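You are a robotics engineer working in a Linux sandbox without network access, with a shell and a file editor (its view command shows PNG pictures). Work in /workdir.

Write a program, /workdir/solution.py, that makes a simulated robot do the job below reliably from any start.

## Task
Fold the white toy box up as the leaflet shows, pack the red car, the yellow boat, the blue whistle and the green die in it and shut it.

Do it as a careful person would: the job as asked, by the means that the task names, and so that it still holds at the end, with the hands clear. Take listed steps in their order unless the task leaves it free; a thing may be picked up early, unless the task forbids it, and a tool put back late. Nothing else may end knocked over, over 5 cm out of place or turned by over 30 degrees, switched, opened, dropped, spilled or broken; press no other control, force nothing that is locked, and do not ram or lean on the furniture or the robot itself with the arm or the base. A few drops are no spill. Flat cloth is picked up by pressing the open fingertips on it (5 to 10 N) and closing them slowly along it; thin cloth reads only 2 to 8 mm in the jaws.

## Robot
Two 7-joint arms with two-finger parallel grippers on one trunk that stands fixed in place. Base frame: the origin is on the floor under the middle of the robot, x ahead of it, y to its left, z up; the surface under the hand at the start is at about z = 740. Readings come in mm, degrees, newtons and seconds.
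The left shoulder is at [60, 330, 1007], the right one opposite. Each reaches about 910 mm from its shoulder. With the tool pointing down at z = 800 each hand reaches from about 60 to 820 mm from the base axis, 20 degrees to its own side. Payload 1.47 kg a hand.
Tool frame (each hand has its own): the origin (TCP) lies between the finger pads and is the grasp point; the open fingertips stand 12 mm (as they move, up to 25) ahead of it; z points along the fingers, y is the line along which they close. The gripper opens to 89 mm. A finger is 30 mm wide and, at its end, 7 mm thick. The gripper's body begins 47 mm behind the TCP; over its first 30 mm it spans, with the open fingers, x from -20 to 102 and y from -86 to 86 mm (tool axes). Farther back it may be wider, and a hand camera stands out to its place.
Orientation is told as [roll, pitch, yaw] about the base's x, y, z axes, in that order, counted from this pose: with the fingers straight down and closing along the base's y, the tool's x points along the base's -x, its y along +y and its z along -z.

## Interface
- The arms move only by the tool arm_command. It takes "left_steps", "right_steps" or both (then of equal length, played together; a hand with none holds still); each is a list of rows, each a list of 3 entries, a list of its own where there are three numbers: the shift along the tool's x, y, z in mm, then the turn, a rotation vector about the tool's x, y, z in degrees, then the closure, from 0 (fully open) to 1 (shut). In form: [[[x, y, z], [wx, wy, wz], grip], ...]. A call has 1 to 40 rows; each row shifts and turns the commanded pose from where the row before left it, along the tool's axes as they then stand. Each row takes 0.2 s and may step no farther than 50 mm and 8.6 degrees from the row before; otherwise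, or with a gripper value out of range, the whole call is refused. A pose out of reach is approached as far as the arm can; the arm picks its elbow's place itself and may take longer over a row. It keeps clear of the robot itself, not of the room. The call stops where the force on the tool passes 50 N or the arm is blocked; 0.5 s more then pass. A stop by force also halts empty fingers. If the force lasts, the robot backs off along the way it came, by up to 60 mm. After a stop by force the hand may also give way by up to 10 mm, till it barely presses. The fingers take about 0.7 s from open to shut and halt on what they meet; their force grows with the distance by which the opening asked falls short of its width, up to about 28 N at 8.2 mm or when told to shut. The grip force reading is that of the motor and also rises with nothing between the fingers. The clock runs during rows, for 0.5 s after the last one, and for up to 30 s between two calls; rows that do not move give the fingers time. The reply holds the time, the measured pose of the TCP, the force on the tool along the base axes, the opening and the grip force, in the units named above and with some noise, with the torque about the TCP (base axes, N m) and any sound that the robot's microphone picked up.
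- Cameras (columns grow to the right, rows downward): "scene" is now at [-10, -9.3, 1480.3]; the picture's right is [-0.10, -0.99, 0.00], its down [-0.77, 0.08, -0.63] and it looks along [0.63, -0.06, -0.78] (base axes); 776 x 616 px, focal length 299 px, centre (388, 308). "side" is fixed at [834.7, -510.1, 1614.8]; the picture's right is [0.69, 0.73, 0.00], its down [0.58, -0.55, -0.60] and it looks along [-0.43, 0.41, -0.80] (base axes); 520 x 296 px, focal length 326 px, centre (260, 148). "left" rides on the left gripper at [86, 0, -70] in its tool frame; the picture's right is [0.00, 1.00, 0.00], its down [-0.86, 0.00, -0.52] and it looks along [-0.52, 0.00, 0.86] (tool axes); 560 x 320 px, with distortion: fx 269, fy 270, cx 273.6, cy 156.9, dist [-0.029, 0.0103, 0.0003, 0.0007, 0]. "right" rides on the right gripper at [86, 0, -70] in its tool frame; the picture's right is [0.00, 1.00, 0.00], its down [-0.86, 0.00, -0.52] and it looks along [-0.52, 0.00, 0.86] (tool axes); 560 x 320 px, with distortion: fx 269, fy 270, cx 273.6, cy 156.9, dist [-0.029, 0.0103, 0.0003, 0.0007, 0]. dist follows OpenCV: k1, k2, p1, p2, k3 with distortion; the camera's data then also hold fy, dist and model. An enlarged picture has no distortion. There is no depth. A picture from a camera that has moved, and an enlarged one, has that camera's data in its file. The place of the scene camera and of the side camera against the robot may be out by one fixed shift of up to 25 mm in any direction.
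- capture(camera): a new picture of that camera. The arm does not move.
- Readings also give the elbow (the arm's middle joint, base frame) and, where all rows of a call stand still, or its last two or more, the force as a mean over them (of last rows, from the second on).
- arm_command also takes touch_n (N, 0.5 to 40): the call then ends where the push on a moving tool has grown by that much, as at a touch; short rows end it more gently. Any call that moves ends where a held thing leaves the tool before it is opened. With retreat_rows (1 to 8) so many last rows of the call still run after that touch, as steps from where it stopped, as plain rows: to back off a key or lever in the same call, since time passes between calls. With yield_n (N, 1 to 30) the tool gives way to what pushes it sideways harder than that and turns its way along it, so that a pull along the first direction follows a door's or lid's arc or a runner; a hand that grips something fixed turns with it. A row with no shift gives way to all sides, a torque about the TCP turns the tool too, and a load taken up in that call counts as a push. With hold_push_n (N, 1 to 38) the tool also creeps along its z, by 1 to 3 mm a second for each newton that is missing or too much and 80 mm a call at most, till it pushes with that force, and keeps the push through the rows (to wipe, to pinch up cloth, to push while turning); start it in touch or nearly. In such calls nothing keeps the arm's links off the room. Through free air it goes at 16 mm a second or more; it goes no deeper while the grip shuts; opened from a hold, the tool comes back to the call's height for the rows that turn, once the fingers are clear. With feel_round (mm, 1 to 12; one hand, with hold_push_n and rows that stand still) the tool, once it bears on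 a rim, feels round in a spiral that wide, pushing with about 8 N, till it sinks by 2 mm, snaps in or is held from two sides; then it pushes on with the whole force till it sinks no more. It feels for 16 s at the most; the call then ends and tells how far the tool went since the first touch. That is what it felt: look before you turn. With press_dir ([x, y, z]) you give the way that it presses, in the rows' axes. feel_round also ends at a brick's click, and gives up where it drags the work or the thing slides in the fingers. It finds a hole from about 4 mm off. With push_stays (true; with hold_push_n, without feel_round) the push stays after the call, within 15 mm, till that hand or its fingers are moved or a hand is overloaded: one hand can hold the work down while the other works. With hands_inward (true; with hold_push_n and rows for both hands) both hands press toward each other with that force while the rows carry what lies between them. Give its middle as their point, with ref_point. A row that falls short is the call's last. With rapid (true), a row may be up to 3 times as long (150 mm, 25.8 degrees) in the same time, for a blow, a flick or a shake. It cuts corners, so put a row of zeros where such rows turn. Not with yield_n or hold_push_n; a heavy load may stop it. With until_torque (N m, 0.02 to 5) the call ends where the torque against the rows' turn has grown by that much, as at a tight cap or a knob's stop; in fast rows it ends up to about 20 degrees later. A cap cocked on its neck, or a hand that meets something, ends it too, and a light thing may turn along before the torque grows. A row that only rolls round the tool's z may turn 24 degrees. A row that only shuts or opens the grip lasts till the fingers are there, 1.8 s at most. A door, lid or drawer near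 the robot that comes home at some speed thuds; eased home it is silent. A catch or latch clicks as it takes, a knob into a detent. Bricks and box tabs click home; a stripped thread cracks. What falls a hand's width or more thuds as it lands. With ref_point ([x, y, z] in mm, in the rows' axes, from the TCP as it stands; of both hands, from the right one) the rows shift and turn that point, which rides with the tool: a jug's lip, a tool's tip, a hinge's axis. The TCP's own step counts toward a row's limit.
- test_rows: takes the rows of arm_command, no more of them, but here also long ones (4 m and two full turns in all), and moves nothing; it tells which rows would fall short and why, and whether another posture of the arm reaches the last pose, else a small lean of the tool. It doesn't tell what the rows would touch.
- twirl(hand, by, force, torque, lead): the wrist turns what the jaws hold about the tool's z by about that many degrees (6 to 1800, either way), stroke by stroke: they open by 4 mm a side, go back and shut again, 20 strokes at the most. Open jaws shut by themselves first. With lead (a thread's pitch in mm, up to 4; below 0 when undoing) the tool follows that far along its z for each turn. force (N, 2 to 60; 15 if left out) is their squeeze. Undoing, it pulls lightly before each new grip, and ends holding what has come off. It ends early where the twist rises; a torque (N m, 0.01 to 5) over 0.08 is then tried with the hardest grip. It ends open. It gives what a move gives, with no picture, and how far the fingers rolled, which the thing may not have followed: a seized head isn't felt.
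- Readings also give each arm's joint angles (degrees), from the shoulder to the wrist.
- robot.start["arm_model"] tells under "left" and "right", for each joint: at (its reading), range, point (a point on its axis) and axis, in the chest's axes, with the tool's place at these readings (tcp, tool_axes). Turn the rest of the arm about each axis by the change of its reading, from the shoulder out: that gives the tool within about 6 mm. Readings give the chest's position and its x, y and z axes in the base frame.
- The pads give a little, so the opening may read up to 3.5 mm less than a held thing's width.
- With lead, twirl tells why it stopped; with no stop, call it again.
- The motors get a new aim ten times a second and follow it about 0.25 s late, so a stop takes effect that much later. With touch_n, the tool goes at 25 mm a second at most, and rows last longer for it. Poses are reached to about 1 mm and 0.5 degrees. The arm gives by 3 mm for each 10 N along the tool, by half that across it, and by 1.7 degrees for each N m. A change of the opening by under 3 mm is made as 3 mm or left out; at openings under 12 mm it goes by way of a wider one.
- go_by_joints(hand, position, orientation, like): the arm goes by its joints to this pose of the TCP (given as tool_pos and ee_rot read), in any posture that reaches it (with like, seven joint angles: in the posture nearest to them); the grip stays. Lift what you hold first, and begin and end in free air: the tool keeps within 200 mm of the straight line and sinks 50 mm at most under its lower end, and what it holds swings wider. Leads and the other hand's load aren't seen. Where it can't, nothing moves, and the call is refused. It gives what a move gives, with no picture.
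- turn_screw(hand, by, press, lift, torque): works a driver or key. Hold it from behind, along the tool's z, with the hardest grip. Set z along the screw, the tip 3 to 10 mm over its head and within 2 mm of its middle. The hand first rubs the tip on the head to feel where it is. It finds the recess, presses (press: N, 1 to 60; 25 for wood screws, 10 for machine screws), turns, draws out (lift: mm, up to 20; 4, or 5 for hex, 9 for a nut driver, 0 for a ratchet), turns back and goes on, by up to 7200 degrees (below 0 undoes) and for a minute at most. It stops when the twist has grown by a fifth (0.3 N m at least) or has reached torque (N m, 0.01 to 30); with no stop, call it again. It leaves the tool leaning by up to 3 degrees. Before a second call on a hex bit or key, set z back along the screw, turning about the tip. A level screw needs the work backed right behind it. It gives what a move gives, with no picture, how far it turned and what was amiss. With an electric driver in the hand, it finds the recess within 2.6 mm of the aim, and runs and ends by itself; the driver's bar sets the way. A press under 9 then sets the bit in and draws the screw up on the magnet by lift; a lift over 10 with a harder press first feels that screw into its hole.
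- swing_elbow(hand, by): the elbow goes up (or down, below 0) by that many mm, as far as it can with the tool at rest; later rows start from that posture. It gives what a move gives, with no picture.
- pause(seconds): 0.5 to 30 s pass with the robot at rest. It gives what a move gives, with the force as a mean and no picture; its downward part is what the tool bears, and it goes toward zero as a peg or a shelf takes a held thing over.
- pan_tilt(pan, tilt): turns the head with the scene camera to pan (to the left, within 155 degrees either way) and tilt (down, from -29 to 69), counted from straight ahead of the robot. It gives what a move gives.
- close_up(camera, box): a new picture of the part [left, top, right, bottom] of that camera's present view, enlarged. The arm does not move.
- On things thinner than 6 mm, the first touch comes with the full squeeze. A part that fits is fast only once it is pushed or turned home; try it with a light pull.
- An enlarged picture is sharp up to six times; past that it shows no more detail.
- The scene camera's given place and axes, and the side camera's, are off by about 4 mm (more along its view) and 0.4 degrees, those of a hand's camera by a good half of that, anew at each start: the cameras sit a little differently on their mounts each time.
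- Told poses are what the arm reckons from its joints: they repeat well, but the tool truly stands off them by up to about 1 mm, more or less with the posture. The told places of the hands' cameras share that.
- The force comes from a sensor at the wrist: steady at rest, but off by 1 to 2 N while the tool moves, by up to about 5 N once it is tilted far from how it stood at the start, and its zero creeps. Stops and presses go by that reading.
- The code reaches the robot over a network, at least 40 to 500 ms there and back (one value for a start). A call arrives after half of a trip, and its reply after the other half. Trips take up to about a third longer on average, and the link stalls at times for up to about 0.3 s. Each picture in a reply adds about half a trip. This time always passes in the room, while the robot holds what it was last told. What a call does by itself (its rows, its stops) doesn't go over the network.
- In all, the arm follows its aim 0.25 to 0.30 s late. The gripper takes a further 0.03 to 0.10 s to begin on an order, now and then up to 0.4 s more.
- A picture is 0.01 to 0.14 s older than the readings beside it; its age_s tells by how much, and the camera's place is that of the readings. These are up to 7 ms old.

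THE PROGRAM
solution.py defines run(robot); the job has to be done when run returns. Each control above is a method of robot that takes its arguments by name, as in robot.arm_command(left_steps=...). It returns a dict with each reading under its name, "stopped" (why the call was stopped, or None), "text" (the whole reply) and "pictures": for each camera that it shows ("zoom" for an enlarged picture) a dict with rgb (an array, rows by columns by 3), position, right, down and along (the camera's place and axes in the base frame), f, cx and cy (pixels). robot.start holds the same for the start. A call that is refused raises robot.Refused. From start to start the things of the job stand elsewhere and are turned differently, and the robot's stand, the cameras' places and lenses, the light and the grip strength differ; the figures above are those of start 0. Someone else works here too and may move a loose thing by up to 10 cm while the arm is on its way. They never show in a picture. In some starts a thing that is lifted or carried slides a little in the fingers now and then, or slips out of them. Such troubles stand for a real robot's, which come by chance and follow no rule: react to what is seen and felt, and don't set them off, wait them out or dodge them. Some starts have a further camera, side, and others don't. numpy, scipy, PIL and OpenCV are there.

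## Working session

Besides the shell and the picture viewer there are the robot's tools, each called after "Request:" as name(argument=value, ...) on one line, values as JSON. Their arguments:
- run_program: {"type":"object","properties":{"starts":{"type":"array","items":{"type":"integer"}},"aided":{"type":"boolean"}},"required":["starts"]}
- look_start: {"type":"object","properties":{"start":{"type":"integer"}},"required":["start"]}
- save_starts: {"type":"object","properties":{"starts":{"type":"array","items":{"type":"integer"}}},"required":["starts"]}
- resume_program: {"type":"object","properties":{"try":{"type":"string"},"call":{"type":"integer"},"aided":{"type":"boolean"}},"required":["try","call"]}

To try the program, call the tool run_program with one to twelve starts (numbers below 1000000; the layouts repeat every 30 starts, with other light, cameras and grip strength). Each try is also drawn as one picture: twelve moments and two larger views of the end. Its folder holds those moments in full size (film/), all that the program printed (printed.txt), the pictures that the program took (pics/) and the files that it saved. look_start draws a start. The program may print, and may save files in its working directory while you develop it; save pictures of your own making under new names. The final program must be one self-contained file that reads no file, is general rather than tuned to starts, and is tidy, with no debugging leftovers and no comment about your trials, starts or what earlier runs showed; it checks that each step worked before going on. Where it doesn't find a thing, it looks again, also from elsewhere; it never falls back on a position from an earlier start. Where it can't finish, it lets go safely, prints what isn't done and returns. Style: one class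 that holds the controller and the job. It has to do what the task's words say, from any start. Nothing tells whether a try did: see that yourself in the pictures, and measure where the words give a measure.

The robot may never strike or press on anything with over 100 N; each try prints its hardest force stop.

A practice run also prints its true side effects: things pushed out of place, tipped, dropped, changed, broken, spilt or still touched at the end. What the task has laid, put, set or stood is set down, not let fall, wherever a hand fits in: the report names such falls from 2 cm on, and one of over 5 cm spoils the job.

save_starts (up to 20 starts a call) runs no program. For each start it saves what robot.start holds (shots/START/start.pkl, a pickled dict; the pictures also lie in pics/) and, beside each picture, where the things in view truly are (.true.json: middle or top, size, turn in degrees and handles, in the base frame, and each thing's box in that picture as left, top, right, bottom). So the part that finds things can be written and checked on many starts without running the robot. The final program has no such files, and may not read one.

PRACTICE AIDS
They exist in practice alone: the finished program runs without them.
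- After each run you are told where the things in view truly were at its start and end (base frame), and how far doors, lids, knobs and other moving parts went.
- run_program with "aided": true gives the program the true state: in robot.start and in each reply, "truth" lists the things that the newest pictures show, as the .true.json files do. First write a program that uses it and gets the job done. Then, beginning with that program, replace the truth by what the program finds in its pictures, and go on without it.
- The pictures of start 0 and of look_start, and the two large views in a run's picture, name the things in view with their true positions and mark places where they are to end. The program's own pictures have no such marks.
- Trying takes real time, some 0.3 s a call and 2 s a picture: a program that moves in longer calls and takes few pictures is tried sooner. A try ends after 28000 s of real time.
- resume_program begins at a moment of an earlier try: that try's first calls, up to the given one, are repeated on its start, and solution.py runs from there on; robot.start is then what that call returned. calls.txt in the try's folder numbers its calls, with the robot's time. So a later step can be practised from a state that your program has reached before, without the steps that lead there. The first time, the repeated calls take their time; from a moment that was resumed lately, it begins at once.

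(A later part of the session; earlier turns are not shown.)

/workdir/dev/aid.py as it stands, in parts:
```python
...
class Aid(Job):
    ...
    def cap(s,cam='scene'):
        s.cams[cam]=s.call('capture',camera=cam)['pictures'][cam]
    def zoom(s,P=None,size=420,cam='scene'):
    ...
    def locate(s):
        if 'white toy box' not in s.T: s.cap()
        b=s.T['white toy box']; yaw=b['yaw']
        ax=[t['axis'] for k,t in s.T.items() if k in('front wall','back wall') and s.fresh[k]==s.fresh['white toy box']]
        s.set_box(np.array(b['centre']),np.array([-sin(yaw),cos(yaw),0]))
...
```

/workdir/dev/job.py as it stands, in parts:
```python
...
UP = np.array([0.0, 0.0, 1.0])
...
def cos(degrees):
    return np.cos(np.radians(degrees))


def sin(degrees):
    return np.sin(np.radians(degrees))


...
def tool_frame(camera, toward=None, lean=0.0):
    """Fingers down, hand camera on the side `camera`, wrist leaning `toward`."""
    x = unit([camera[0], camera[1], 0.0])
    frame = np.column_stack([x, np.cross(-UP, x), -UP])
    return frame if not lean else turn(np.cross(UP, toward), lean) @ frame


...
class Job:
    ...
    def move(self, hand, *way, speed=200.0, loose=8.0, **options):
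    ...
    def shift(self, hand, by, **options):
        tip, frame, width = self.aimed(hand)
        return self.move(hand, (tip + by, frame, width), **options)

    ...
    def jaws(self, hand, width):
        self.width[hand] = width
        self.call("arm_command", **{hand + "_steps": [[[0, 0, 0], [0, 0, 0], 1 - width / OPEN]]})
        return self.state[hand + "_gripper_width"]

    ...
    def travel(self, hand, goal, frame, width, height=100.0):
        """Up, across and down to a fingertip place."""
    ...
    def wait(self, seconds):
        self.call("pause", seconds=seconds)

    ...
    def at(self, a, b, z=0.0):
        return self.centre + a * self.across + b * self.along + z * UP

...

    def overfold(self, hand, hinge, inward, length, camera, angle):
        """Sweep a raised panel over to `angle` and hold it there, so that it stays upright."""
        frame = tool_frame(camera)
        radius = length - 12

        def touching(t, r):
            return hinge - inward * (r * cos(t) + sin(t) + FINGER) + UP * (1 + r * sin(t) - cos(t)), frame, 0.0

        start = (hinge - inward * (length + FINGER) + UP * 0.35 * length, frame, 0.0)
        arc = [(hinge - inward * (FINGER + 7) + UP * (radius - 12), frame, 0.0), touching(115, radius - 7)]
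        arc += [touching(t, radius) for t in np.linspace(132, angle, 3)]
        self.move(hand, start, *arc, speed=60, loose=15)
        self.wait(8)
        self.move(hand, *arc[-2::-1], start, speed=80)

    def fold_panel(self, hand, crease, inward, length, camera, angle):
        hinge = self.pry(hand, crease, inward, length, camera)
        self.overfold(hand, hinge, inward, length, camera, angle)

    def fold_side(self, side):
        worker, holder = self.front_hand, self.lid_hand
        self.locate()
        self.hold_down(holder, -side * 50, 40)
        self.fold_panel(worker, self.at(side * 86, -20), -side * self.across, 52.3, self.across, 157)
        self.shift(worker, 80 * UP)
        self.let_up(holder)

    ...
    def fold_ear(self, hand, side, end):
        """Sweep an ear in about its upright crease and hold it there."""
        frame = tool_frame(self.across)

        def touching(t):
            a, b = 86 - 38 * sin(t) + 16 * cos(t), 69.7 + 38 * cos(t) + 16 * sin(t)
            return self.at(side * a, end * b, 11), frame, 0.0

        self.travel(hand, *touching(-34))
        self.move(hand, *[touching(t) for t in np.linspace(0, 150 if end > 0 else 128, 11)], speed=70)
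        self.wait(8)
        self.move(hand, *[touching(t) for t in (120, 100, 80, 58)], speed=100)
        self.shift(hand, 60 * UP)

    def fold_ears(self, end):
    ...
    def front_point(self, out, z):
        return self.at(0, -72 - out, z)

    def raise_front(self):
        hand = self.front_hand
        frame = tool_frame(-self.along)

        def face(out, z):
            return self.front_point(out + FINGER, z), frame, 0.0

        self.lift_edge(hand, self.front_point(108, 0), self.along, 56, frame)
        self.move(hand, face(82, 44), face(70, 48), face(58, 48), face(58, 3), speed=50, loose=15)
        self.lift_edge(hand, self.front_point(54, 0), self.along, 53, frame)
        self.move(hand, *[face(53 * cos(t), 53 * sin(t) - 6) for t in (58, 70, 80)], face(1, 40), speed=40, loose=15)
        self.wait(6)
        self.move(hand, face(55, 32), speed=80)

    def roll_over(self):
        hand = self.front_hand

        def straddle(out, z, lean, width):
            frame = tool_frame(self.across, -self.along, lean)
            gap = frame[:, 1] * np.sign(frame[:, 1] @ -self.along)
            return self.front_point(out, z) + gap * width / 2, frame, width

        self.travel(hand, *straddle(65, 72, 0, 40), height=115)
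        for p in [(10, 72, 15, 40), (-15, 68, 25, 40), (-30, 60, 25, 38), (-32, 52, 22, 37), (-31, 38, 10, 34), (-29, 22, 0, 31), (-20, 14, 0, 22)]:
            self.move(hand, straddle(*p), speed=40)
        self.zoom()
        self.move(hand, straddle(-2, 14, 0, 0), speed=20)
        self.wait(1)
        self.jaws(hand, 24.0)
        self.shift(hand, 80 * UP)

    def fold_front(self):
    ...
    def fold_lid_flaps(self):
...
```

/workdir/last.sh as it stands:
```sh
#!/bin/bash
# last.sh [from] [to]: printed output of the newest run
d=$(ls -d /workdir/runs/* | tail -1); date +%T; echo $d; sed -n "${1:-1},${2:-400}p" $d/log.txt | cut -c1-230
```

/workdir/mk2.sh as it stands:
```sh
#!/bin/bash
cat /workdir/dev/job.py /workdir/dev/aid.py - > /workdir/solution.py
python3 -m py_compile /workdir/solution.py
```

```bash
cd /workdir && ./last.sh | cut -c1-130
```

```text
10:41:00
/workdir/runs/033_start1
1 8s capture L[0 0 0] R[0 0 0]  box[557  73 741] 179/0  [('taken', '')]
2 13s r[50.2 39.8  8. ] w0 e245 L[0 0 0] R[1 0 0]    
3 15s r[50.3 40.   2.4] w0 e248 L[0 0 0] R[-4 -1 28]    
4 16s r[50.3 40.1  2.3] w0 e249 L[0 0 0] R[-5 -3 34]    
5 20s l[-155.1  -21.2    2.7] w0 e282 L[0 0 0] R[-5 -3 34]    
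6 21s l[-155.7  -21.     0.3] w0 e281 L[-2  1  4] R[-5 -3 33]    
7 23s l[-152.7  -20.5    0.2] w0 e281 L[-8 -1  7] R[-4 -2 33]    
8 24s l[-152.6  -20.5    0.3] w0 e281 L[-8  0  4] R[-4 -2 33]    
9 25s l[-152.   -21.2    1.7] w0 e281 L[-6 -1  0] R[-4 -2 33] Rs=2 box[558  73 741] 178/0  
10 27s l[-150.6  -21.9    9.3] w0 e283 L[-6  0 -1] R[-3 -2 32] Rs=10   
11 29s l[-143.1  -21.5   20.3] w0 e285 L[0 0 0] R[-3 -2 33] Rs=2 box[559  73 741] 178/0  
slipped
12 30s l[-159.6  -19.9   24.9] w0 e288 L[0 0 0] R[-3 -1 32]    
13 31s l[-157.3  -19.6    3.8] w0 e282 L[0 0 0] R[-3 -2 33]    
14 32s l[-157.   -19.2    0.1] w0 e281 L[-1 -1  3] R[-3 -1 32]    
15 35s l[-151.1  -20.3    0.5] w0 e280 L[-8  2  6] R[-2 -1 32]    
16 36s l[-151.1  -20.3    0.6] w0 e280 L[-8  1  2] R[-2 -1 32]    
17 37s l[-150.9  -20.5    1.8] w0 e281 L[-7  0  0] R[-2 -1 32] Rs=3   
18 39s l[-149.6  -20.6   10.7] w0 e283 L[-6  0  0] R[-2 -1 32] Rs=13   
19 40s l[-146.7  -20.7   19.6] w0 e285 L[-7  0  1] R[-2 -1 32] Rs=23 box[559  74 741] 178/0  
20 42s l[-140.8  -20.9   29.5] w0 e287 L[-7  1  3] R[-2 -1 32] Rs=36   
21 44s l[-134.6  -20.5   36.7] w0 e287 L[-5  1  3] R[-1 -1 32] Rs=47   
22 46s l[-81.3 -20.5  44.8] w0 e284 L[-1  0  1] R[-2 -1 32] Rs=112   
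23 48s l[-146.7  -20.8   32.3] w0 e288 L[0 0 0] R[-1 -1 31] Rs=56   
24 51s l[-62.8 -19.8  23. ] w0 e277 L[-10   2  12] R[-1 -1 32] Rfe=-21 Rs=149 Rbe=-21   
25 60s pause L[-3  0  3] R[-1  0 31] Rfe=-51 Rs=155 Rbe=-51 box[560  74 741] 178/0  
26 63s l[-150.3  -18.9   18.2] w0 e284 L[0 0 0] R[-1  0 32] Rfe=-27 Rs=92 Rbe=-27   
27 65s l[-150.   -19.4   98.4] w0 e301 L[0 0 0] R[-1 -1 32]    
28 67s r[50.1 40.1 18. ] w0 e247 L[0 0 0] R[1 0 0]  box[558  72 741] 178/0  
29 71s r[-52.9 362.7 171.1] w0 e327 L[0 0 0] R[0 0 0]    
30 76s l[-85.    0.7  20.8] w36 e264 L[0 0 0] R[0 0 0]    
31 78s l[-85.    0.6  20.3] w2 e264 L[0 0 0] R[0 0 0] Rs=94   
32 80s l[-122.    26.9   20.3] w2 e259 L[0 0 0] R[0 0 0]  box[520  50 741] -180/0  
33 81s l[-121.9   26.8   20.7] w36 e259 L[0 0 0] R[0 0 0] Rs=92   
34 82s l[-121.9   26.9  100.1] w36 e278 L[0 0 0] R[0 0 0]    
35 86s r[-48.9  40.1   8.2] w0 e261 L[0 0 0] R[1 0 0]    
36 88s r[-49.8  40.2   2.8] w0 e263 L[0 0 0] R[-2  0 23]    
37 89s r[-49.7  40.2   2.7] w0 e263 L[0 0 0] R[-3 -1 33]    
38 94s l[157.1 -19.9   3.7] w0 e259 L[0 0 0] R[-3 -1 32]    
39 95s l[157.3 -20.   -0.3] w0 e259 L[-1  0  3] R[-3 -1 32]    
40 97s l[152.5 -21.2   0. ] w0 e262 L[ 6 -1  0] R[-3 -1 32]    
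41 98s l[152.5 -21.4   1.5] w0 e262 L[6 0 0] R[-3 -1 32] Ls=2   
42 100s l[151.2 -21.6  10.6] w0 e263 L[ 7  0 -1] R[-3 -1 32] Ls=12   
43 102s l[148.8 -21.6  19.9] w0 e264 L[7 0 1] R[-3  0 32] Ls=22   
44 104s l[143.1 -21.8  29.4] w0 e266 L[6 0 2] R[-3 -1 32] Ls=35   
45 105s l[138.3 -21.8  35.9] w0 e267 L[6 1 3] R[-3 -1 32] Ls=44   
46 108s l[ 84.5 -21.1  44.4] w0 e276 L[2 0 0] R[-3 -1 33] Ls=111   
47 110s l[149.4 -20.4  31.4] w0 e262 L[0 0 0] R[-3 -1 32] Ls=56   
48 113s l[ 67.9 -22.4  23.9] w0 e275 L[4 2 8] R[-3 -1 32] Lfe=-12 Lbe=-12 Ls=146   
49 122s pause L[3 1 5] R[-3 -1 32] Lfe=-28 Lbe=-28 Ls=150   
50 125s l[153.1 -22.4  17.6] w0 e260 L[0 0 0] R[-3 -1 32] Lfe=-13 Lbe=-13 Ls=89 box[520  50 741] -179/0  
51 126s l[152.2 -22.8  97.6] w0 e266 L[0 0 0] R[-3 -1 33]    
52 128s r[-49.2  40.3  18.3] w0 e263 L[0 0 0] R[1 0 0]  box[519  50 741] -180/0  
53 130s l[ -60.8 -241.8  168.4] w0 e315 L[0 0 0] R[0 0 0]    
54 133s r[ 1.2 44.4  8.9] w0 e252 L[0 0 0] R[0 0 0]    
55 134s r[ 0.5 44.8  3. ] w0 e252 L[0 0 0] R[1 1 7]    
56 135s r[ 0.5 44.8  2.7] w0 e252 L[0 0 0] R[ 1  0 11]    
57 138s l[-120.5  -92.5   10. ] w0 e306 L[0 0 0] R[ 0  0 12]    
58 141s l[-45.1 -61.1  10.7] w0 e299 L[-1  5  3] R[ 2 -2 11] Rfe=128 box[523  47 741] 179/0  
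59 150s pause L[-1  2  3] R[ 2 -2 11] Rfe=130   
60 152s l[ -62.3 -104.3    9.3] w0 e311 L[0 0 0] R[ 2 -2 11] Rfe=77 Rs=91   
61 153s l[ -62.5 -104.4   69.3] w0 e310 L[0 0 0] R[ 2 -2 11]    
62 156s l[121.4 -93.    9.5] w0 e306 L[0 0 0] R[ 1 -2 12]    
63 160s l[ 46.3 -60.2  10.2] w0 e302 L[-1  0  2] R[ 1 -2 11] Lfe=119 Ls=91   
64 169s pause L[-1  0  2] R[ 1 -2 12]    
65 171s l[  62.7 -104.8    9.6] w0 e317 L[0 0 0] R[ 1 -2 12] Lfe=70 Ls=89   
66 172s l[  61.4 -104.9   69.2] w0 e319 L[0 0 0] R[ 1 -2 11]    
67 173s r[ 1.1 45.1 18. ] w0 e254 L[0 0 0] R[1 0 0]  box[522  47 741] 179/0  
68 177s r[-53.7 336.4 170.8] w0 e332 L[0 0 0] R[0 0 0]    
69 180s l[  1.  -45.2   6. ] w0 e336 L[0 0 0] R[0 0 0]    
70 181s l[  0.4 -46.4   2.4] w0 e336 L[-2  1 13] R[0 0 0]    
71 185s r[-118.9   92.8   11.3] w0 e264 L[-2  1 13] R[0 0 0]    
72 188s r[-51.4  44.7  11.7] w0 e233 L[-2  1 12] R[1 0 0] Rs=88 Rbe=148   
73 197s pause L[-2  1 12] R[ 1 -1  0]    
74 199s r[-61.4 103.4  11.9] w0 e258 L[-2  1 12] R[0 0 0] Rs=89 Rbe=87   
75 200s r[-62.4 103.4  71.4] w0 e273 L[-1  1 12] R[ 0  0 -1]    
76 203s r[121.7  93.1  12.3] w0 e235 L[-1  1 12] R[0 0 0]    
77 206s r[53.8 45.1 11.7] w0 e221 L[-2  1 13] R[ 0 -1  0] Lbe=153 Ls=87   
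78 215s pause L[-1  1 12] R[ 1 -1  0] Ls=85   
79 217s r[ 63.1 103.4  11.9] w0 e245 L[-1  1 12] R[0 0 0] Lbe=90 Ls=83   
80 218s r[ 63.  103.6  71.2] w0 e253 L[-1  1 12] R[ 0 -1 -1]    
81 220s l[  0.2 -46.5  15. ] w0 e340 L[0 0 0] R[0 0 0]    
82 221s swing_elbow l[  0.6 -46.   15.4] w0 e316 L[0 0 0] R[1 0 0]    [('left hand out of reach, approached as far as the arm can'
83 224s l[ -63.2 -241.4  170.2] w0 e314 L[0 0 0] R[0 0 0]    
84 227s r[ 1.  48.4  8.9] w0 e281 L[0 0 0] R[0 0 0]    
85 229s r[ 1.2 48.6  2.6] w0 e283 L[0 0 0] R[-3 -2 27]    
86 230s r[ 1.2 48.5  2.6] w0 e284 L[0 0 0] R[-2 -1 30]    
87 234s l[   0.2 -198.6    4.4] w0 e332 L[0 0 0] R[-2 -1 31]    
88 236s l[  -0.  -199.3   -0.1] w0 e332 L[0 0 2] R[-2 -1 30]    
89 238s l[  -0.5 -194.2   -0.1] w0 e330 L[-1  7  3] R[-2 -1 30]    
90 239s l[  -0.5 -194.     1.6] w0 e329 L[1 7 0] R[-2 -2 31]    
91 241s l[  -0.5 -193.1   10.2] w0 e329 L[0 7 0] R[-2 -1 30] in=4 top=4 fw=2   
92 243s l[  -0.5 -190.4   19.2] w0 e328 L[0 7 1] R[-2 -1 30] in=11 top=11 fw=0   
93 244s l[  -0.6 -185.6   29. ] w0 e327 L[0 6 2] R[-2 -1 30] in=18 top=16   
94 246s l[   0.  -176.5   37.5] w0 e325 L[0 4 1] R[-2 -1 30] in=33 top=17   
95 249s l[   0.8 -144.3    3.3] w0 e314 L[1 7 4] R[-2 -2 31] in=80 top=11 box[523  47 741] 179/0  
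96 250s l[   0.8 -144.2    3.3] w0 e314 L[1 6 3] R[-2 -2 30]    
97 252s l[   0.4 -144.4    0.2] w0 e314 L[-1  7  7] R[-1 -1 30]    
98 254s l[   0.4 -144.4    0.2] w0 e314 L[-1  8  8] R[-1 -2 30]    
slipped
99 255s l[  -1.2 -144.3    1.1] w0 e315 L[1 2 0] R[-1 -1 30] in=79 fw=2   
100 256s l[  -1.2 -144.1    0.5] w0 e314 L[0 5 1] R[-1 -1 30] top=12   
101 257s l[  -1.2 -144.1    0.1] w0 e314 L[-3  7 10] R[-1 -1 30] fw=0   
102 258s l[  -1.2 -144.1    0.1] w0 e314 L[-2  6  5] R[-1 -1 30]    
103 261s l[  -1.2 -144.1    0.1] w0 e314 L[-1  7  3] R[-2 -1 30]    
slipped
104 262s l[   0.3 -144.2    2.4] w0 e315 L[-1  1  0] R[-2 -2 30] in=76 fw=3   
105 263s l[   0.6 -144.     2. ] w0 e314 L[-1  5  1] R[-1 -1 30]    
106 264s l[   0.5 -144.1    0.2] w0 e314 L[-4  6  7] R[-1 -1 30] in=78 fw=1   
107 265s l[   0.5 -144.1    0.2] w0 e314 L[-3  6  5] R[-1 -1 30]    
108 268s l[   0.6 -144.1    0.2] w0 e314 L[-3  7  5] R[-1 -1 30]    
slipped
109 269s l[   0.6 -143.9    2.7] w0 e316 L[0 2 0] R[-1 -1 30] in=75 fw=4   
110 270s l[   0.6 -143.9    2.5] w0 e315 L[1 5 1] R[-1 -2 30]  box[523  46 741] 179/0  
111 271s l[   0.7 -144.2   -0.1] w0 e314 L[-1  6  6] R[-1 -1 30] in=78 fw=1   
112 273s l[   0.7 -144.2   -0.1] w0 e314 L[-2  7  6] R[-1 -2 30]    
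113 274s l[   0.7 -144.2    0. ] w0 e314 L[2 8 1] R[-1 -2 30]    
114 276s l[   0.3 -143.7    2. ] w0 e314 L[2 9 1] R[-1 -2 30] in=76 fw=3   
115 277s l[   0.5 -142.1   11. ] w0 e314 L[2 9 1] R[-1 -2 30] in=67 fw=12   
116 279s l[   0.4 -138.9   20.7] w0 e313 L[ 0 10  3] R[-1 -2 30] in=58 fw=22 Rs=87   
117 281s l[   0.3 -133.2   30.8] w0 e312 L[-1 10  5] R[-1 -2 30] Rfe=79 in=50 top=10 fw=34 Rs=84 Lfe=72 Ls=79   
118 282s l[  -0.8 -123.2   33.9] w0 e310 L[1 2 0] R[-2 -2 31] Rfe=81 in=45 top=7 fw=50 Rs=82 Lfe=76 Ls=75   
slipped
119 284s l[   0.2 -147.    38.2] w0 e315 L[0 0 0] R[-1 -2 30] Rfe=77 in=47 top=6 fw=27 Lfe=70   
120 285s l[  -0.6 -144.1    3.3] w0 e313 L[1 2 1] R[-1 -2 30] in=62 top=9 fw=15   
121 287s l[  -0.8 -144.5    0. ] w0 e312 L[-1  3  6] R[-1 -2 30] in=66 fw=12   
122 288s l[  -0.8 -144.5    0. ] w0 e312 L[0 3 5] R[-1 -2 30]    
123 290s l[  -0.8 -141.1    0.1] w0 e311 L[0 6 3] R[-1 -2 30] top=10 fw=17   
124 291s l[  -0.8 -140.3    1.7] w0 e311 L[0 7 2] R[-1 -2 30] in=65 fw=19   
125 293s l[  -0.6 -136.5   10.2] w0 e310 L[1 4 2] R[-1 -2 30] in=56 fw=28   
126 295s l[  -0.5 -131.3   19.4] w0 e309 L[0 1 0] R[-1 -2 30] in=47 top=7 fw=38   
slipped
127 296s l[  -0.2 -148.5   23.5] w0 e314 L[0 0 0] R[-1 -2 30] top=6 fw=24   
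128 298s l[   0.6 -145.4    3.6] w0 e312 L[2 0 1] R[-1 -2 30] in=60 top=8 fw=16   
129 299s l[   0.5 -145.7    0.2] w0 e312 L[-1  1  3] R[-1 -2 30] in=64 fw=12   
130 301s l[   0.5 -141.2    0.2] w0 e310 L[0 5 4] R[-1 -2 30] in=66 top=9 fw=17   
131 302s l[   0.4 -140.1    2.3] w0 e309 L[0 5 2] R[-1 -2 31] in=64 fw=19   
132 304s l[   0.4 -137.     9.6] w0 e309 L[0 2 1] R[-1 -2 30] in=56 fw=28   
133 306s l[  -0.4 -131.8   19.3] w0 e308 L[0 1 0] R[-1 -2 30] in=48 top=7 fw=37   
slipped
134 307s l[   0.7 -148.    23.1] w0 e313 L[0 0 0] R[-1 -2 30] top=6 fw=24   
body
    j.fold_front(); j.zoom()
    ~~~~~~~~~~~~^^
  File "solution.py", line 378, in fold_front
    self.raise_front()
    ~~~~~~~~~~~~~~~~^^
  File "solution.py", line 352, in raise_front
    self.lift_edge(hand, self.front_point(54, 0), self.along, 53, frame)
    ~~~~~~~~~~~~~~^^^^^^^^^^^^^^^^^^^^^^^^^^^^^^^^^^^^^^^^^^^^^^^^^^^^^^
  File "solution.py", line 236, in lift_edge
    raise Trouble("a panel keeps slipping off the finger")
<run_path>.Trouble: a panel keeps slipping off the finger

ANGLES Rs=81.7 Ls=75.1 fw=23.9 top=5.9 in=48.1 bw=0.3 lid=-0.2 flap=0.0 Lw=0.0 Rw=0.0 Lfe=69.6 Rfe=76.7 Lbe=90.0 Rbe=87.2
```

```bash
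cd /workdir
awk '$2>125 && $2<131' runs/033_start1/calls.txt; python3 - <<'EOF'
s=open('dev/job.py').read()
a=s.index('    def raise_front('); b=s.index('    def roll_over(')
s=s[:a]+'''    def raise_front(self):
        """Stand the inner wall up, pinch it and carry it over the front crease, which raises the front wall."""
        hand = self.front_hand
        self.fold_panel(hand, self.front_point(54, 0), self.along, 54, -self.along, 140, 2)
        frame = tool_frame(self.across)
        self.travel(hand, self.front_point(58, 26), frame, 44.0)
        self.move(hand, (self.front_point(55, 26), frame, 0.0), speed=60)
        self.move(hand, *[(self.front_point(55 * cos(t), 23 + 55.5 * sin(t)), frame, 0.0) for t in range(10, 91, 10)], speed=40, loose=15)
        self.wait(5)
        self.move(hand, *[(self.front_point(55 * cos(t), 23 + 55.5 * sin(t)), frame, 0.0) for t in (80, 70, 60)], speed=60, loose=15)
        self.jaws(hand, 40.0)
        self.shift(hand, 45 * UP)

'''+s[b:]
s=s.replace("def overfold(self, hand, hinge, inward, length, camera, angle):","def overfold(self, hand, hinge, inward, length, camera, angle, seconds):")
s=s.replace('''        self.wait(8)
        self.move(hand, *arc[-2::-1]''','''        self.wait(seconds)
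        self.move(hand, *arc[-2::-1]''')
s=s.replace("def fold_panel(self, hand, crease, inward, length, camera, angle):","def fold_panel(self, hand, crease, inward, length, camera, angle, seconds=8):")
s=s.replace("self.overfold(hand, hinge, inward, length, camera, angle)","self.overfold(hand, hinge, inward, length, camera, angle, seconds)")
s=s.replace("52.3, self.across, 157)","52.3, self.across, 152)")
s=s.replace("return self.at(side * a, end * b, 11), frame, 0.0","return self.at(side * a, end * b, 14), frame, 0.0")
s=s.replace("np.linspace(0, 150 if end > 0 else 128, 11)","np.linspace(0, 140 if end > 0 else 150, 11)").replace("for t in (120, 100, 80, 58)]","for t in (125, 105, 85, 62)]")
s=s.replace("self.travel(hand, *straddle(65, 72, 0, 40), height=115)","self.travel(hand, *straddle(75, 72, 0, 40), height=115)")
open('dev/job.py','w').write(s)
EOF
./mk2.sh <<'EOF'
def body(j):
    j.cap(); j.locate()
    j.fold_ears(-1)
    j.fold_ears(1)
    j.fold_front(); j.zoom()
    j.fold_lid_flaps(); j.zoom()
EOF
```

```text
53 126.0 s arm_command
54 127.7 s arm_command
55 130.3 s arm_command
```

Request:
resume_program(try="033_start1", call=54, aided=true)

```text
start 1: the program ran to its end; ended at 296 s after 65 calls; force stops 0; side effects: order box is still touched; order box front is still touched; order box inner is still touched; picture: runs/034_start1/film.png
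truly, at the start (base frame, mm): white toy box middle [557.0, 73.0, 741.0], turned 179.0 degrees; red car middle [514.0, 417.0, 749.0], turned -73.0 degrees; white toy box inside top [557.0, 72.0, 742.0], turned 179.0 degrees; yellow boat middle [820.0, -345.0, 750.0], turned -41.0 degrees; blue whistle middle [647.0, -408.0, 748.0], turned -94.0 degrees; green die middle [678.0, 366.0, 750.0], turned 95.0 degrees; white toy box inner wall middle [561.0, 227.0, 741.0], turned to -0.0 degrees (shut 90.0, open 0.0); white toy box right front ear middle [448.0, 174.0, 741.0], turned to -0.0 degrees (shut 90.0, open 0.0); white toy box wall top middle [560.0, 199.0, 741.0], turned to -0.0 degrees (shut 90.0, open 0.0); white toy box front wall middle [559.0, 171.0, 741.0], turned to -0.0 degrees (shut 90.0, open 0.0); white toy box right lid wing middle [450.0, -121.0, 741.0], turned to 0.0 degrees (shut 90.0, open 0.0); white toy box lid flap middle [550.0, -210.0, 741.0], turned to 0.0 degrees (shut 90.0, open 0.0); white toy box right side middle [445.0, 75.0, 741.0], turned to -0.0 degrees (shut 90.0, open 0.0); white toy box left front ear middle [671.0, 169.0, 741.0], turned to -0.0 degrees (shut 90.0, open 0.0); white toy box lid middle [552.0, -120.0, 741.0], turned to 0.0 degrees (shut 90.0, open 0.0); white toy box right back ear middle [443.0, -22.0, 741.0], turned to 0.0 degrees (shut 90.0, open 0.0)
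truly, at the end (base frame, mm): white toy box middle [520.0, 50.0, 741.0], turned -179.0 degrees; red car middle [514.0, 417.0, 749.0], turned -73.0 degrees; white toy box inside top [520.0, 49.0, 742.0], turned -179.0 degrees; yellow boat middle [820.0, -345.0, 750.0], turned -41.0 degrees; blue whistle middle [647.0, -408.0, 748.0], turned -94.0 degrees; green die middle [678.0, 366.0, 750.0], turned 95.0 degrees; white toy box inner wall middle [519.0, 110.0, 773.0], turned to 124.6 degrees (shut 90.0, open 0.0); white toy box front wall middle [519.0, 122.0, 767.0], turned to 90.0 degrees (shut 90.0, open 0.0); white toy box wall top middle [519.0, 121.0, 795.0], turned to 32.2 degrees (shut 90.0, open 0.0); white toy box back wall middle [521.0, -48.0, 741.0], turned to 0.0 degrees (shut 90.0, open 0.0); white toy box right front ear middle [461.0, 119.0, 768.0], turned to 89.6 degrees (shut 90.0, open 0.0); white toy box left front ear middle [577.0, 121.0, 768.0], turned to 89.6 degrees (shut 90.0, open 0.0); white toy box left back ear middle [581.0, -23.0, 768.0], turned to 81.4 degrees (shut 90.0, open 0.0); white toy box right back ear middle [462.0, -23.0, 768.0], turned to 84.2 degrees (shut 90.0, open 0.0); white toy box left side middle [607.0, 51.0, 767.0], turned to 87.4 degrees (shut 90.0, open 0.0); white toy box right side middle [433.0, 49.0, 767.0], turned to 87.5 degrees (shut 90.0, open 0.0)
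truly, parts that move: white toy box inner wall turns from 90 (shut) to 0 (open) degrees: -0 at the start, -0.8 to 131.9 on the way, 124.6 at the end; white toy box right front ear turns from 90 (shut) to 0 (open) degrees: -0 at the start, -51.3 to 150.1 on the way, 89.6 at the end; white toy box wall top turns from 90 (shut) to 0 (open) degrees: -0 at the start, -0 to 32.6 on the way, 32.2 at the end; white toy box front wall turns from 90 (shut) to 0 (open) degrees: -0 at the start, -0.1 to 90 on the way, 90 at the end; white toy box right lid wing turns from 90 (shut) to 0 (open) degrees: 0 at the start, 0 to 0 on the way, 0 at the end; white toy box lid flap turns from 90 (shut) to 0 (open) degrees: 0 at the start, 0 to 0 on the way, 0 at the end; white toy box right side turns from 90 (shut) to 0 (open) degrees: -0 at the start, -0 to 155.3 on the way, 87.5 at the end; white toy box left front ear turns from 90 (shut) to 0 (open) degrees: -0 at the start, -27.7 to 149.7 on the way, 89.6 at the end

ANGLES Rs=87.5 Ls=87.3 fw=90.0 top=32.4 in=124.5 bw=0.0 lid=-0.2 flap=0.0 Lw=0.0 Rw=0.0 Lfe=89.6 Rfe=89.7 Lbe=81.4 Rbe=84.2
```

```bash
cd /workdir && ./last.sh | cut -c1-130
```

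```text
10:57:51
/workdir/runs/034_start1
1 128s capture L[0 0 0] R[1 0 0] Rs=92 Rbe=-27 Ls=89 Lfe=-13 Lbe=-13 Rfe=-26 box[519  50 741] -180/0  [('taken', '')]
2 131s l[ -60.7 -240.6  168.8] w0 e315 L[0 0 0] R[ 0 -1  0]    
3 134s r[-0.2 44.6  8.1] w0 e252 L[0 0 0] R[ 0 -1  0]    
4 135s r[-1.2 44.5  2.8] w0 e252 L[0 0 0] R[-1 -1  9]    
5 138s l[-121.3  -91.8   13.2] w0 e305 L[0 0 0] R[-1 -1  9]    
6 142s l[-52.9 -44.6  13.4] w0 e294 L[0 0 0] R[-1 -1  9] Rs=87 Rfe=150 box[520  50 741] -180/0  
7 151s pause L[0 0 0] R[-1 -1  9]  box[520  50 741] -179/0  
8 152s l[ -60.9 -102.3   13.2] w0 e310 L[0 0 0] R[1 0 9] Rfe=89   
9 154s l[ -60.9 -101.4   73. ] w0 e310 L[0 0 0] R[0 1 9]    
10 157s l[119.8 -91.7  12.7] w0 e307 L[0 0 0] R[1 1 9]    
11 160s l[ 51.7 -44.3  13.3] w0 e292 L[0 0 0] R[0 0 9] Ls=86 Lfe=149   
12 169s pause L[0 0 0] R[0 0 9] Ls=85   
13 171s l[  58.7 -100.3   13. ] w0 e317 L[0 0 0] R[ 0  0 10] Lfe=89   
14 172s l[  58.9 -100.9   73.2] w0 e318 L[0 0 0] R[1 0 9]    
15 173s r[-1.1 45.1 17.1] w0 e254 L[0 0 0] R[1 0 0]  box[519  50 741] -180/0  
16 176s r[-61.7 340.5 169.5] w0 e333 L[0 0 0] R[0 0 0]    
17 179s l[ -0.6 -45.    5.6] w0 e336 L[0 1 0] R[0 0 0]    
18 180s l[ -0.3 -44.7   2.9] w0 e336 L[-1  1 10] R[0 0 0]    
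19 183s r[-120.2   91.4   15. ] w0 e262 L[-1  1 10] R[0 0 0]  box[520  50 741] -180/0  
20 186s r[-49.9  50.3  14.4] w0 e237 L[-1  1 10] R[1 0 0] Rs=88 Rbe=143   
21 195s pause L[-1  1 10] R[1 0 0]    
22 197s r[-60.2 101.5  14.4] w0 e259 L[-1  1 10] R[0 0 0] Rs=87 Rbe=84   
23 198s r[-60.7 101.7  74.4] w0 e273 L[-1  1 10] R[ 0 -1  0]    
24 201s r[120.2  92.7  14.3] w0 e234 L[-1  1 10] R[0 0 0]    
25 204s r[48.3 50.9 14.1] w0 e224 L[-1  1 10] R[0 0 0] Ls=88 Lbe=138   
26 213s pause L[-1  1 10] R[0 0 0]    
27 215s r[ 59.3 100.8  14.6] w0 e244 L[-1  1 10] R[0 0 0] Ls=85 Lbe=82   
28 216s r[ 59.  101.9  74.2] w0 e253 L[0 0 9] R[ 0  0 -1]    
29 218s l[ -0.9 -45.   15.9] w0 e336 L[0 1 0] R[0 0 0]  box[519  50 741] -179/0  
30 219s swing_elbow l[  0.4 -44.9  16.5] w0 e315 L[0 0 0] R[0 0 0]    [('left hand out of reach, approached as far as the arm can'
31 222s l[ -56.9 -239.1  169.4] w0 e314 L[0 0 0] R[1 0 0]    
32 225s r[-0.2 47.5  8.4] w0 e281 L[0 0 0] R[1 0 0]    
33 227s r[ 0.1 47.6  2.4] w0 e284 L[0 0 0] R[-2  0 28]    
34 228s r[ 0.1 47.7  2.4] w0 e285 L[0 0 0] R[-2 -1 31]    
35 233s l[  -0.6 -199.     4.1] w0 e333 L[0 0 0] R[-2 -1 31]    
36 234s l[  -1.  -198.3    0.1] w0 e333 L[0 0 2] R[-2 -1 31]    
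37 236s l[  -1.7 -193.9    0.2] w0 e331 L[-1  6  3] R[-2 -1 31]    
38 237s l[  -1.7 -193.8    0.7] w0 e331 L[1 7 0] R[-2 -1 31]    
39 238s l[  -1.8 -193.8    3.3] w0 e331 L[1 7 0] R[-2 -1 31] fw=1   
40 240s l[  -1.8 -192.4   12.5] w0 e330 L[0 8 1] R[-2 -1 31] top=5 in=5 box[519  49 741] -179/0  
41 242s l[  -1.6 -189.2   21.8] w0 e329 L[0 7 1] R[-2 -1 31] fw=0 top=12 in=12   
42 244s l[  -1.8 -183.4   30.9] w0 e328 L[0 7 2] R[-2 -1 31] top=16 in=21   
43 245s l[  -1.6 -177.3   37.2] w0 e326 L[0 5 2] R[-2 -1 31] in=31   
44 248s l[  -1.1 -120.7   47.5] w0 e313 L[0 2 0] R[-2 -1 31] fw=16 top=17 in=92 box[520  49 741] -179/0  
45 250s l[  -1.1 -187.9   33.8] w0 e328 L[0 0 0] R[-2 -1 31] fw=2 top=6 in=45   
46 253s l[  -2.  -106.8   28.9] w0 e305 L[0 1 1] R[-1 -1 30] fw=6 top=14 in=131   
47 256s pause L[0 1 1] R[-2 -1 31] fw=4   
48 259s l[  -1.9 -191.8   18.8] w0 e330 L[0 0 0] R[-2 -1 31] fw=-0 top=6 in=74   
49 263s l[  -0.7 -129.9   25.6] w44 e328 L[0 0 0] R[-2 -1 32]    
50 266s l[  -0.1 -127.8   25.7] w2 e327 L[0 2 0] R[-1 -1 31] in=83   
51 270s l[ -0.4 -72.1  80.8] w2 e313 L[-2  2  6] R[-1 -1 30] fw=89 top=2 in=-0   
52 276s pause L[-2  1  5] R[-1 -1 31]    
53 277s l[ -0.2 -99.5  73.2] w2 e319 L[-3  3  6] R[-1 -1 31] fw=59 top=4 in=27   
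54 279s l[ -0.1 -99.3  73.5] w40 e318 L[0 0 0] R[-1 -1 31] fw=49   
55 280s l[ -0.3 -99.9 116. ] w40 e317 L[0 0 0] R[-1 -1 30]    
57 283s l[   0.1 -166.9   72.2] w40 e330 L[0 0 0] R[-2 -1 31]    
58 285s l[   0.6 -101.9   66.9] w40 e335 L[0 1 1] R[-2 -1 31] fw=73 top=7 in=45   
59 287s l[ -0.1 -75.9  60.1] w40 e348 L[0 1 1] R[-2 -1 31] fw=89 top=8 in=53   
60 289s l[  0.1 -59.6  51.5] w37 e346 L[1 1 1] R[-2 -1 31] top=11 in=78   
61 290s l[  0.3 -57.   44.1] w37 e339 L[0 0 1] R[-1  0 30] Lfe=90 top=12 in=91   
62 292s l[ -0.7 -57.7  34.5] w34 e311 L[ 0 -1  1] R[-2  0 31] top=14 in=111   
63 294s l[  0.8 -58.2  23. ] w32 e290 L[ 0 -1  3] R[-2 -1 31] fw=90 top=19 in=123   
64 296s l[  0.1 -62.   14.9] w22 e291 L[-1 -1  1] R[1 0 3] Ls=87 top=33 in=124 box[520  50 741] -179/0 stopped in row 2 (left hand
e 379, in fold_front
    self.roll_over()
    ~~~~~~~~~~~~~~^^
  File "solution.py", line 366, in roll_over
    self.move(hand, straddle(*p), speed=40)
    ~~~~~~~~~^^^^^^^^^^^^^^^^^^^^^^^^^^^^^^
  File "solution.py", line 117, in move
    raise Trouble("the %s hand did not get there: %s" % (hand, reply["stopped"] or "%.0f mm short" % miss))
<run_path>.Trouble: the left hand did not get there: stopped in row 2 (left hand): the held thing left the tool; the commanded pos

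ANGLES Rs=87.5 Ls=87.3 fw=90.0 top=32.4 in=124.5 bw=0.0 lid=-0.2 flap=0.0 Lw=0.0 Rw=0.0 Lfe=89.6 Rfe=89.7 Lbe=81.4 Rbe=84.2
```

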